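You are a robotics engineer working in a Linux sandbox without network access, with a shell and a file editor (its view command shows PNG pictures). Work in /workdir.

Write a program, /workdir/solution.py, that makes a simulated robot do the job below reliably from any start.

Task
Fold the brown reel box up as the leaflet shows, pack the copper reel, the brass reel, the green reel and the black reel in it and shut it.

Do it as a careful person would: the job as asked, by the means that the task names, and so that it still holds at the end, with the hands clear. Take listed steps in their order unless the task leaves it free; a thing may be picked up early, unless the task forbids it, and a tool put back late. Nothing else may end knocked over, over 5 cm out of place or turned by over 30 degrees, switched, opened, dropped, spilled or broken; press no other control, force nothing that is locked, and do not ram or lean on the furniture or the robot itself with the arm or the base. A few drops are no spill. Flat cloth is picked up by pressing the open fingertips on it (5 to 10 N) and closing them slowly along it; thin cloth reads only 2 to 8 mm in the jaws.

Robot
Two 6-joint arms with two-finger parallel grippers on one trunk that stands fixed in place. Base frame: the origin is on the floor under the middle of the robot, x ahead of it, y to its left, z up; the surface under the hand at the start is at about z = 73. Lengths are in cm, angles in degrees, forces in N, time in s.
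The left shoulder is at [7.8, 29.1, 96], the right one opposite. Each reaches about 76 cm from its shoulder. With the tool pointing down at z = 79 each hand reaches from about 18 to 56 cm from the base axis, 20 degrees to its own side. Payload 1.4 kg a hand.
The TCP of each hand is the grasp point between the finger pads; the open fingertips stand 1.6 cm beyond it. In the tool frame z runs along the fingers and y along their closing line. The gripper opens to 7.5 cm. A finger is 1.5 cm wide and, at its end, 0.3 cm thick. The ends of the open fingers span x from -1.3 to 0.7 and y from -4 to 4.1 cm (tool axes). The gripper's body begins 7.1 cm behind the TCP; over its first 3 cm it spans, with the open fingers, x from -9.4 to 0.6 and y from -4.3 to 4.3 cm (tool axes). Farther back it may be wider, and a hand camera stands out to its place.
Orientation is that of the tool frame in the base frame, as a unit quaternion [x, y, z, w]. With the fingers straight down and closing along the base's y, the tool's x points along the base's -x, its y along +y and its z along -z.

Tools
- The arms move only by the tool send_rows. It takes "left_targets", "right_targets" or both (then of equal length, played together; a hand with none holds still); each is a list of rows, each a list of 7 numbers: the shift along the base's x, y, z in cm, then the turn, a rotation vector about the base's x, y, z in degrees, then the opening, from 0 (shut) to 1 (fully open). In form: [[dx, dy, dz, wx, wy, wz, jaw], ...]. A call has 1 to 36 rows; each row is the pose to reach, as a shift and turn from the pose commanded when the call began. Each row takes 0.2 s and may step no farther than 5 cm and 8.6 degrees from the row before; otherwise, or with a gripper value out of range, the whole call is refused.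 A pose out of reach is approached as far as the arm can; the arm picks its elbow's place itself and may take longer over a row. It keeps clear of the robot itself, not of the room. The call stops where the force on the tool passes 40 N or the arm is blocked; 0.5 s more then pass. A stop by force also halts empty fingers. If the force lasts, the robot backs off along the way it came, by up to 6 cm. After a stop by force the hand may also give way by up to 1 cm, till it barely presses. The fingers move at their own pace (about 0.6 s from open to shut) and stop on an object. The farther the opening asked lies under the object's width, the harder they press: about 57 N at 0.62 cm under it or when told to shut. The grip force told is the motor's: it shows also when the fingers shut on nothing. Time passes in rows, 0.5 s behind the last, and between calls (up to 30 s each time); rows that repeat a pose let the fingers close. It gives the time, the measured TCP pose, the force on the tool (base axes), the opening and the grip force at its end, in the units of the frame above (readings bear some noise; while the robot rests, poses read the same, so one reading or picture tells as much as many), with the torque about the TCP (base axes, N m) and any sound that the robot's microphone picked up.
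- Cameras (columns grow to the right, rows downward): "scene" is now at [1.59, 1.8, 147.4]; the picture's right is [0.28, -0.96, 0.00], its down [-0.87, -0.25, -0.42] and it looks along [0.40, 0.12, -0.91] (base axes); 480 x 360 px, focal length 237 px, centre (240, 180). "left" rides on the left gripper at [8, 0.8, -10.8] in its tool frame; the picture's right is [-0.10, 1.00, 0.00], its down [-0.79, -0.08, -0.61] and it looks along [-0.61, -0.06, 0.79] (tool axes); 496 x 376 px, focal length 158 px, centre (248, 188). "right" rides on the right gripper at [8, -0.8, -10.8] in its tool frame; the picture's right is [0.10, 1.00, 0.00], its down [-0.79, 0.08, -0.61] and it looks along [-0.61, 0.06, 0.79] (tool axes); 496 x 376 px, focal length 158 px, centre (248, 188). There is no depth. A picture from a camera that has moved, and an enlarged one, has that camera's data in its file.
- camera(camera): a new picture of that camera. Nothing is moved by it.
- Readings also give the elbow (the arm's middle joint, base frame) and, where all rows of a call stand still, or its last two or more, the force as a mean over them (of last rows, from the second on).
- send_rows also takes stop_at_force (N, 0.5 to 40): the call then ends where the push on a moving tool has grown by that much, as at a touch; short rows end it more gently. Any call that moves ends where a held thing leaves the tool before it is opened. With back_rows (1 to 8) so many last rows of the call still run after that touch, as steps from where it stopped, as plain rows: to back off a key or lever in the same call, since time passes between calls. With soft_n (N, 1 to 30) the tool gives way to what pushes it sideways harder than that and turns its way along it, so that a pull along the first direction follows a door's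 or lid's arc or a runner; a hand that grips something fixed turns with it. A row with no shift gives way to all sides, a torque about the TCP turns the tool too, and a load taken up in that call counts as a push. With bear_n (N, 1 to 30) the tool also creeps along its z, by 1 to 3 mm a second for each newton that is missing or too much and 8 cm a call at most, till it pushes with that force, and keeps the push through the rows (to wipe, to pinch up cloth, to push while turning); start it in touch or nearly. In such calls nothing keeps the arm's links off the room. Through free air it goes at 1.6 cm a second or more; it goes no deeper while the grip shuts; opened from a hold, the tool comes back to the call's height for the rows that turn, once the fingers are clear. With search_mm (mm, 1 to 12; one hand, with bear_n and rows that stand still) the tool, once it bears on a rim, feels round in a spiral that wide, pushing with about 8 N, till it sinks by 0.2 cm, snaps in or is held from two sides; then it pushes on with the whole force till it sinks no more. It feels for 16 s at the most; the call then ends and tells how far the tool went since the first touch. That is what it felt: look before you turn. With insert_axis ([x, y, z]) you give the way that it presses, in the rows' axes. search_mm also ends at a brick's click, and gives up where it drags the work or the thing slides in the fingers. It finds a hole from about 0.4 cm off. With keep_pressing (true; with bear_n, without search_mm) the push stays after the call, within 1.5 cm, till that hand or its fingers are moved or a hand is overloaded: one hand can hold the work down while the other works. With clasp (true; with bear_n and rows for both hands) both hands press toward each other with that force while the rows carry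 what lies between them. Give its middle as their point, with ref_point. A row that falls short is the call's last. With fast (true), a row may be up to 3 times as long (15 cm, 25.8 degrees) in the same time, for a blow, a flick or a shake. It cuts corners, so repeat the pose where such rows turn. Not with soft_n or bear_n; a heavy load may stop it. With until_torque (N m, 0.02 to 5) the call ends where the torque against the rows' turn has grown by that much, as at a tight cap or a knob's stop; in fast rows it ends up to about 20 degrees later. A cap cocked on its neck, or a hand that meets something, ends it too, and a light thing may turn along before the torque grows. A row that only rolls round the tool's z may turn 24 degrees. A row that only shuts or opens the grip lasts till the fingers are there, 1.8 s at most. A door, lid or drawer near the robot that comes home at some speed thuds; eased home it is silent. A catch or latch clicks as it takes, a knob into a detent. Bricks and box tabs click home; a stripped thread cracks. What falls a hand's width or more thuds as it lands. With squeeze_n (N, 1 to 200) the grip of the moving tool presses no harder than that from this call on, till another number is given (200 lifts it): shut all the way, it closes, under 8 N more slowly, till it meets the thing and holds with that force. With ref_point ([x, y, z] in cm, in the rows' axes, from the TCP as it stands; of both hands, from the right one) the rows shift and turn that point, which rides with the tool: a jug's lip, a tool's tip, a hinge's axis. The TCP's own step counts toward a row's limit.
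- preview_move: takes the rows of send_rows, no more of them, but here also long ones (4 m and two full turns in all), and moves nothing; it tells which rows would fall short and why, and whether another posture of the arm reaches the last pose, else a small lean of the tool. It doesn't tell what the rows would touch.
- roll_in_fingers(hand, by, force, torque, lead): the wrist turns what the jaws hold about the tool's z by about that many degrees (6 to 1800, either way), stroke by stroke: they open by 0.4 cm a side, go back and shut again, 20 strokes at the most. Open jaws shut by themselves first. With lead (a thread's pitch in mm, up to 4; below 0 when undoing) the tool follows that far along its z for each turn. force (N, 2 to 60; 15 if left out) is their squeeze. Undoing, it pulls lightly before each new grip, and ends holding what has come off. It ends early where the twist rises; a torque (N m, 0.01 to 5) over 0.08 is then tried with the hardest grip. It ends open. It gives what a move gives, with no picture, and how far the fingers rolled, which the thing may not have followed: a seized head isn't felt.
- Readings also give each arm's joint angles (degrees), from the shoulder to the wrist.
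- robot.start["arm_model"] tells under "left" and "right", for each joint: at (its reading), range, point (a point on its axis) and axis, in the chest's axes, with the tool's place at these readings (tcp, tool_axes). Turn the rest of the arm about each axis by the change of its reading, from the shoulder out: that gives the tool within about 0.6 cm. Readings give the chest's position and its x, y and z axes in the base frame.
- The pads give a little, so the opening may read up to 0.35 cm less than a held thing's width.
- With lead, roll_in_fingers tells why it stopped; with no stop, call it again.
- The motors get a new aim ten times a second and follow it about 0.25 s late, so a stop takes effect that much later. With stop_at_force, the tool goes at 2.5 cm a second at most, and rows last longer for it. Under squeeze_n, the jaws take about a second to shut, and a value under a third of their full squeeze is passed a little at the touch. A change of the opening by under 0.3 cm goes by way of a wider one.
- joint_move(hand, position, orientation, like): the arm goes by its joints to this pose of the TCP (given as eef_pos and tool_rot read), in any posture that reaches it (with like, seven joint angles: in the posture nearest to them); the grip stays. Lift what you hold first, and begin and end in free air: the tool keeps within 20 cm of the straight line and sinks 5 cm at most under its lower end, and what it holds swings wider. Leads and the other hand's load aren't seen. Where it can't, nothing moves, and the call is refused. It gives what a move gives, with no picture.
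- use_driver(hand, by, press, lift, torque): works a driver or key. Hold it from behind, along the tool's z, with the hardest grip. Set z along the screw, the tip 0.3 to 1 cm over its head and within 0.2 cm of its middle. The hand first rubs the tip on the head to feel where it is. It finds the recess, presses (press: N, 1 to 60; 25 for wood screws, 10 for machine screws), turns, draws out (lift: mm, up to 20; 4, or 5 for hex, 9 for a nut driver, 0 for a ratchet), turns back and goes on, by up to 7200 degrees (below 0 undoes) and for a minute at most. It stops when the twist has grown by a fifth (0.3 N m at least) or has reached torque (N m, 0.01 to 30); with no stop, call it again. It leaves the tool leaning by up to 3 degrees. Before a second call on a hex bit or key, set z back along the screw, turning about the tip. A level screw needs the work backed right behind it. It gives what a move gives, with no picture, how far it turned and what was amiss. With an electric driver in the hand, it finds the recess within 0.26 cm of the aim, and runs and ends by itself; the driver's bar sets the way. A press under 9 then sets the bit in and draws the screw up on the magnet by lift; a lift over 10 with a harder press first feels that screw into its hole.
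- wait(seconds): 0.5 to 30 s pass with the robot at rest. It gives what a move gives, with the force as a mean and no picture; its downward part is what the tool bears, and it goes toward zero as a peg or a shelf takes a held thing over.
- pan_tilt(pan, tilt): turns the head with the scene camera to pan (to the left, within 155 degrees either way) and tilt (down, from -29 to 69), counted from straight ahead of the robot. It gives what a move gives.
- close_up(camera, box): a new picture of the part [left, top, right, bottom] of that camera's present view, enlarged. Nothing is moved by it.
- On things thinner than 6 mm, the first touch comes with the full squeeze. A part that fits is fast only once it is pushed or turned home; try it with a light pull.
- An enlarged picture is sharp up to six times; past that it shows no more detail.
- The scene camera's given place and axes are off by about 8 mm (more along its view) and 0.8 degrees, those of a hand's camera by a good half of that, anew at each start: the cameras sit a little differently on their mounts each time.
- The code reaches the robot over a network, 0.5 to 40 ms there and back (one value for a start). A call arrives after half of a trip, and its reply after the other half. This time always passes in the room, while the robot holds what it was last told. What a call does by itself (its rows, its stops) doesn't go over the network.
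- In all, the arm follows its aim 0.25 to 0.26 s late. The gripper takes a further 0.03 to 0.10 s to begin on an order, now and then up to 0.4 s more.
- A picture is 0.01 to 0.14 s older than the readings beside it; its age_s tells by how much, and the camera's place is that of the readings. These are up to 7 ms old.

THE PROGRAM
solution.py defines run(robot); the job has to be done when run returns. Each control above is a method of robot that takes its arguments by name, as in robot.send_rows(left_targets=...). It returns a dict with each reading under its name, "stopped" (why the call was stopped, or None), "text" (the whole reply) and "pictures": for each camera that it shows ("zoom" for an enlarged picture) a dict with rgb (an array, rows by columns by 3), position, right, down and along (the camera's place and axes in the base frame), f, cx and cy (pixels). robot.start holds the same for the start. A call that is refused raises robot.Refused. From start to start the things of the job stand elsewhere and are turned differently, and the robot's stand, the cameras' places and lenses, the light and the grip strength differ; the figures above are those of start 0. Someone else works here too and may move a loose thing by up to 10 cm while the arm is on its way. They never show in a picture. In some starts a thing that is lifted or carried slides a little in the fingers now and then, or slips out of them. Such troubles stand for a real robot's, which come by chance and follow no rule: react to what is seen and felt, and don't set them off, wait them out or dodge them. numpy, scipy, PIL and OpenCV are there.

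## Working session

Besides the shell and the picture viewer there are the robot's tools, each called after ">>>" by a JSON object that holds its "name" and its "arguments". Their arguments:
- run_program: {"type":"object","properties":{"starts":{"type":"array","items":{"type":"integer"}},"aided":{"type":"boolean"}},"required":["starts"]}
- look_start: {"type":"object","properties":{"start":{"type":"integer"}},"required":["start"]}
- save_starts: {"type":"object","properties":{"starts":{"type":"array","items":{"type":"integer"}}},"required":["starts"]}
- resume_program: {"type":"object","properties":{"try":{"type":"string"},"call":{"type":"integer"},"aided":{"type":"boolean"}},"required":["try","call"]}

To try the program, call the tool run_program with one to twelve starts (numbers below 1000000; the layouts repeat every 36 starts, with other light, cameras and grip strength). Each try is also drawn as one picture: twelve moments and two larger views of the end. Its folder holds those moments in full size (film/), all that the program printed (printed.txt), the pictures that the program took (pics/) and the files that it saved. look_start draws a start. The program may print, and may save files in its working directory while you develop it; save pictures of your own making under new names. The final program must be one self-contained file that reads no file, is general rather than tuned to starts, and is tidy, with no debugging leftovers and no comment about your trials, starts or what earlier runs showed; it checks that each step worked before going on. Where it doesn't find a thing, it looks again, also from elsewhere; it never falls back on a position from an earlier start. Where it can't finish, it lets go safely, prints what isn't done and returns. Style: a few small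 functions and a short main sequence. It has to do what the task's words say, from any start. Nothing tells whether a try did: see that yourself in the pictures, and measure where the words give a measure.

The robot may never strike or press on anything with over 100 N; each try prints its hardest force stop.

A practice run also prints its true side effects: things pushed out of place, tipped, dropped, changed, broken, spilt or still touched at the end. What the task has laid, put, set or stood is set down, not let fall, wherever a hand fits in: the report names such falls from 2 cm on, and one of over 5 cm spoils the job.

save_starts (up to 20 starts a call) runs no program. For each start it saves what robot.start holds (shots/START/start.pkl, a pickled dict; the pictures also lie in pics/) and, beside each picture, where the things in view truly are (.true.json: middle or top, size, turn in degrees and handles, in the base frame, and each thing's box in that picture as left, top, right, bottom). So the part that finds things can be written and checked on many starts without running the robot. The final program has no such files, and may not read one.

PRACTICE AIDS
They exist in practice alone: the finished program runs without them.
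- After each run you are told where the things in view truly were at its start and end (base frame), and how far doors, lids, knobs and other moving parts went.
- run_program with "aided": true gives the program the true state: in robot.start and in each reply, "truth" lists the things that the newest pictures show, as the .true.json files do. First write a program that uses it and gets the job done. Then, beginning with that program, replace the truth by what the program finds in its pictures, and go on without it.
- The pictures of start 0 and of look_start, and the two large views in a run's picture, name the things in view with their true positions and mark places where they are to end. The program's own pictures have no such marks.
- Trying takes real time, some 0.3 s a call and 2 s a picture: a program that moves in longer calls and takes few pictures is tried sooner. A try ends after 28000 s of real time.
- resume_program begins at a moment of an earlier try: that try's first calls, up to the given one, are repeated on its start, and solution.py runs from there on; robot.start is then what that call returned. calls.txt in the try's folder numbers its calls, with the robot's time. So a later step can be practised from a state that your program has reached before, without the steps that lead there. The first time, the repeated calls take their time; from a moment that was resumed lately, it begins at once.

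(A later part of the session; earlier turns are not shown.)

View /workdir/pics/m.png

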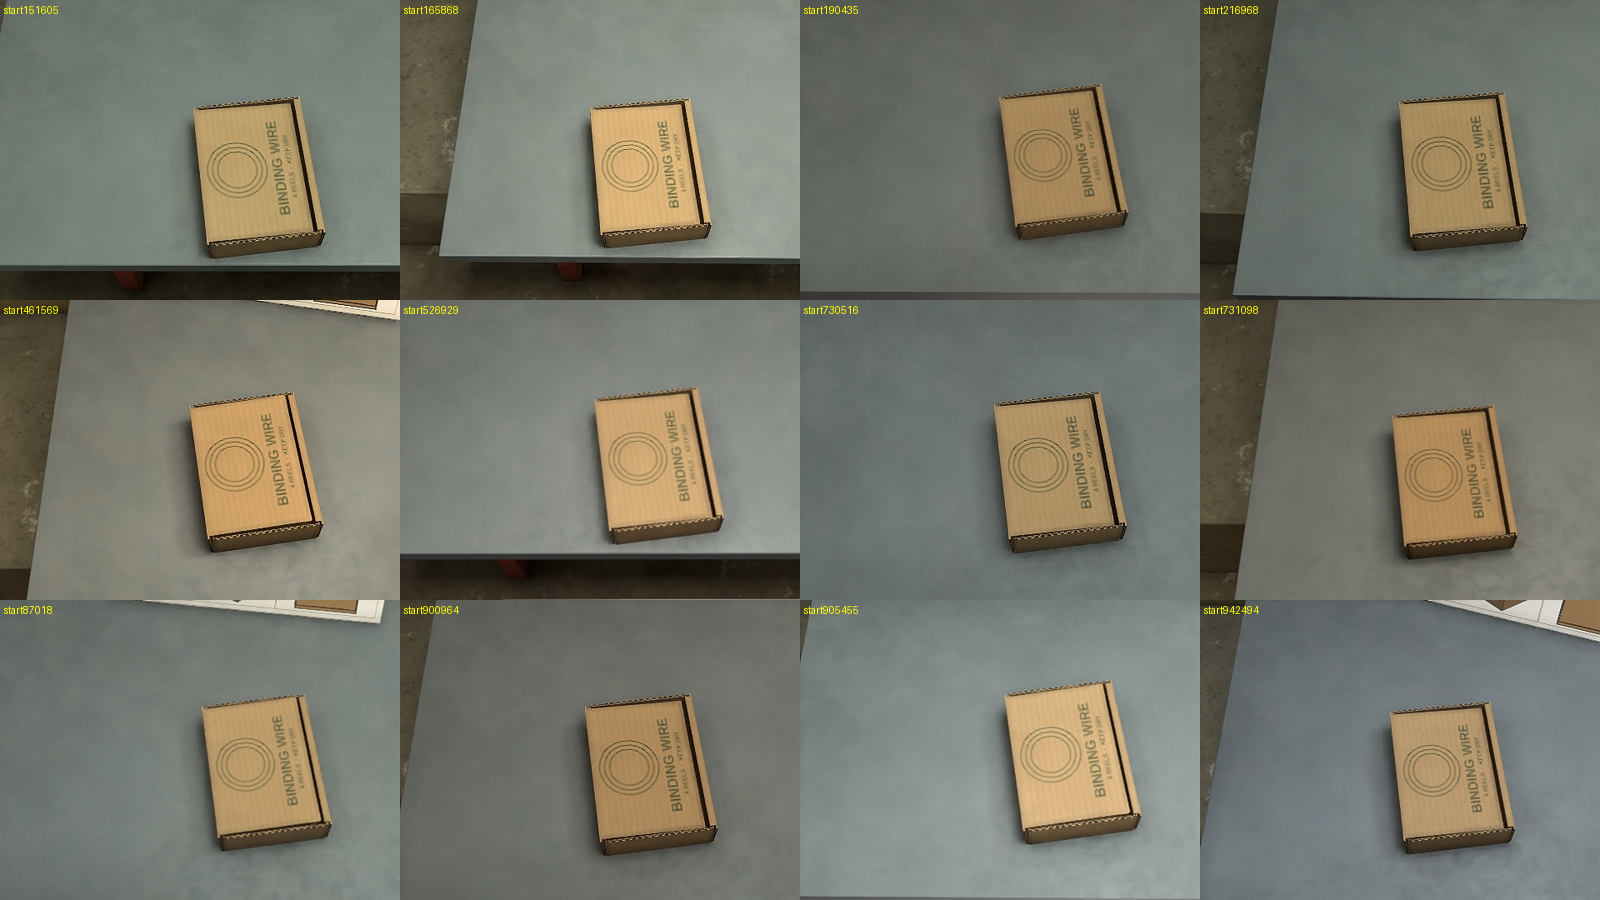

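View /workdir/pics/packed.png

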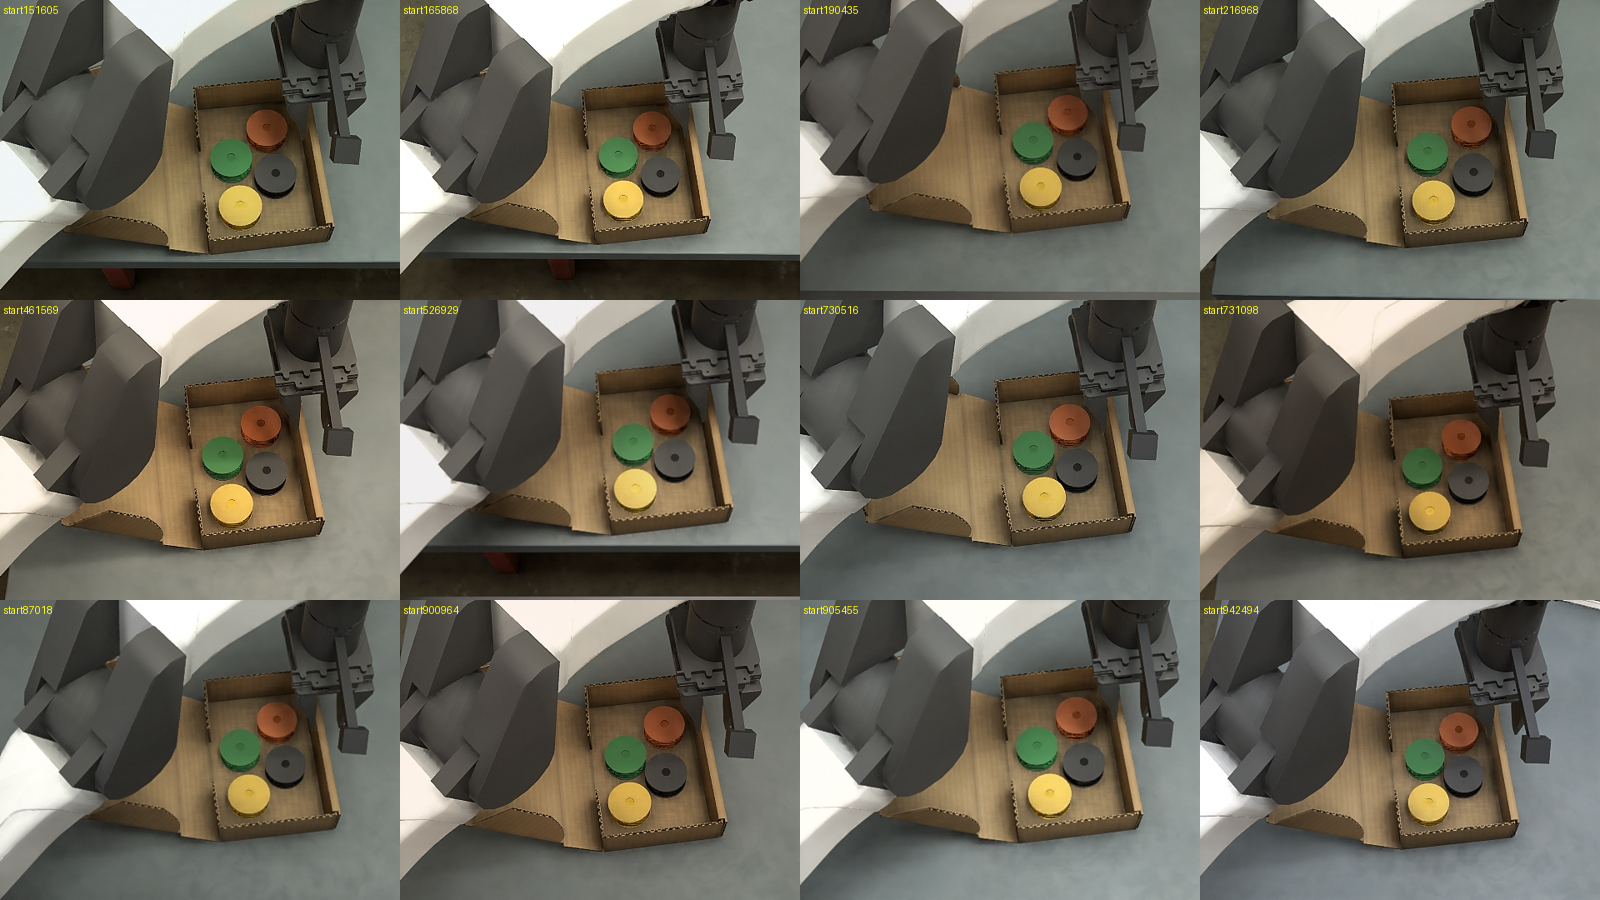

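```bash
cd /workdir && python3 - <<'E'
import glob,re,collections
C=collections.Counter()
for d in sorted(glob.glob('runs/10[79]_*')):
    s=''.join({'send_rows':'s','joint_move':'j','close_up':'c','wait':'w','camera':'k','pan_tilt':'p'}.get(l.split()[3],'?') for l in open(d+'/calls.txt') if l[0].isdigit())
    C[('tab presses',len(re.findall('cscsssw',s)),'waits',s.count('w'))]+=1
print(C)
E
grep -c -E "open\(|pickle|truth" solution.py; cmp solution.py /tmp/solution_107.py && echo final-in-place
```

```text
Counter({('tab presses', 1, 'waits', 12): 12, ('tab presses', 1, 'waits', 13): 9, ('tab presses', 2, 'waits', 13): 3})
0
final-in-place
```

```bash
cd /workdir && python3 - <<'E'
import glob,re
for d in sorted(glob.glob('runs/10[79]_*')):
    s=''.join({'send_rows':'s','joint_move':'j','close_up':'c','wait':'w','camera':'k','pan_tilt':'p'}.get(l.split()[3],'?') for l in open(d+'/calls.txt') if l[0].isdigit())
    if s.count('w')==13 or '2003' in d: print(d[14:],s.count('w'),s.split('w')[6:9])
E
```

```text
12046 13 ['scss', 'sscsscsscsssjsscscsss', 'sssscss']
146302 13 ['sscsscsscsssjsscscsss', 'sssscscsss', 'sssscss']
2003 12 ['sscsscsscsssjsscscsss', 'sssscss', 'scsssscsss']
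4518 13 ['sscsscsscsssjsscscsss', 'sssscscsss', 'sssscss']
90871 13 ['scss', 'sscsscsscsssjsscscsss', 'sssscss']
151605 13 ['scss', 'sscsscsscsssjsscscsss', 'sssscss']
526929 13 ['scss', 'sscsscsscsssjsscscsss', 'sssscss']
730516 13 ['scss', 'sscsscsscsssjsscscsss', 'sssscss']
731098 13 ['scss', 'sscsscsscsssjsscscsss', 'sssscss']
87018 13 ['sscsscsscsssjsscscsss', 'sssscscsss', 'sssscss']
900964 13 ['scss', 'sscsscsscsssjsscscsss', 'sssscss']
905455 13 ['scss', 'sscsscsscsssjsscscsss', 'sssscss']
942494 13 ['scss', 'sscsscsscsssjsscscsss', 'sssscss']
```

```bash
cd /workdir && python3 - <<'E'
import glob,re
for d in sorted(glob.glob('runs/10[79]_*')):
    s=''.join({'send_rows':'s','joint_move':'j','close_up':'c','wait':'w','camera':'k','pan_tilt':'p'}.get(l.split()[3],'?') for l in open(d+'/calls.txt') if l[0].isdigit())
    if s.split('w')[6]=='scss' or '2003' in d: print(d[14:],s.count('w'),s.split('w')[1:7])
E
grep -h -E "\(w\)|see fold_side|see place_box|^==" runs/106_start1000/log.txt | cut -c1-110 | head -32
```

```text
12046 13 ['ssccsssssjcsssssjcsss', 'ssccscss', 'scss', 'sscsss', 'ssccscss', 'scss']
2003 12 ['ssccssssscsssssjcsssssjcsss', 'ssccscss', 'scss', 'sscscss', 'scss', 'sscsscsscsssjsscscsss']
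90871 13 ['ssccsssssjcsss', 'ssccscss', 'scss', 'sscsss', 'ssccscss', 'scss']
151605 13 ['ssccsssssjcsssssjcsss', 'ssccscss', 'scss', 'sscsss', 'ssccscss', 'scss']
526929 13 ['ssccsssssjcsss', 'ssccscss', 'scss', 'sscsss', 'ssccscss', 'scss']
730516 13 ['ssccsssssjcsssssjcsssssjcsss', 'ssccscss', 'scss', 'sscssssscsss', 'ssccscss', 'scss']
731098 13 ['ssccssssscsssssjcsssssjcsss', 'ssccscss', 'scss', 'sscsss', 'ssccscss', 'scss']
900964 13 ['ssccsssssjcsss', 'ssccscss', 'scss', 'sscsss', 'ssccscss', 'scss']
905455 13 ['ssccsssssjcsssssjcsss', 'ssccscss', 'scss', 'sscsss', 'ssccscss', 'scss']
942494 13 ['ssccsssssjcsssssjcsss', 'ssccscss', 'scss', 'sscssssscsss', 'ssccscss', 'scss']
== 1 (call 24) 
   see place_box [1.] at 32.2,-4.2,34.3
   see place_box [1.] at 32.2,-4.2,34.2
   see place_box [1.] at 32.2,-4.2,34.2
   see place_box [1.] at 33.7,-1.5,6.9
   see place_box [1.] at 33.7,-1.1,2.1
   see fold_side [1.] at 33.7,-1.2,2.2 LS=9/nan
#74 raise_side(w) t=113 
   see fold_side [1.   1.   0.74] at 33.7,-1.2,2.3 LS=82/nan
== 2 (call 77) 
   see place_box [1.] at 33.7,-1.2,2.3 LS=83/nan
   see fold_side [1.] at 33.7,-1.1,2.2 LS=82/nan RS=12/nan
#89 raise_side(w) t=144 
   see fold_side [1.   1.   0.93] at 33.7,-1.1,2.2 LS=82/nan RS=85/nan
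== 3 (call 92) 
   see place_box [1.] at 33.7,-1.1,2.2 LS=82/nan RS=85/nan
#98 roll_ear(w) t=165 
#103 roll_ear(w) t=183 
== 4 (call 105) 
   see place_box [1.] at 33.5,-0.7,0.8 LS=81/nan RS=73/nan
#110 raise_side(w) t=204 
   see fold_side [1.   1.   0.74] at 33.5,-0.7,0.8 LS=81/nan RS=88/nan
   see place_box [1.] at 33.5,-0.7,0.8 LS=81/nan RS=88/nan
#119 roll_ear(w) t=226 
#124 roll_ear(w) t=244 
== 5 (call 126) 
   see place_box [1.] at 33.3,-1.3,1.6 LS=80/nan RS=84/nan
== 6 (call 138) 
#146 lock_front(w) t=288 
== 7 (call 149) 
#154 raise_back(w) t=301 
== 8 (call 159) 
```

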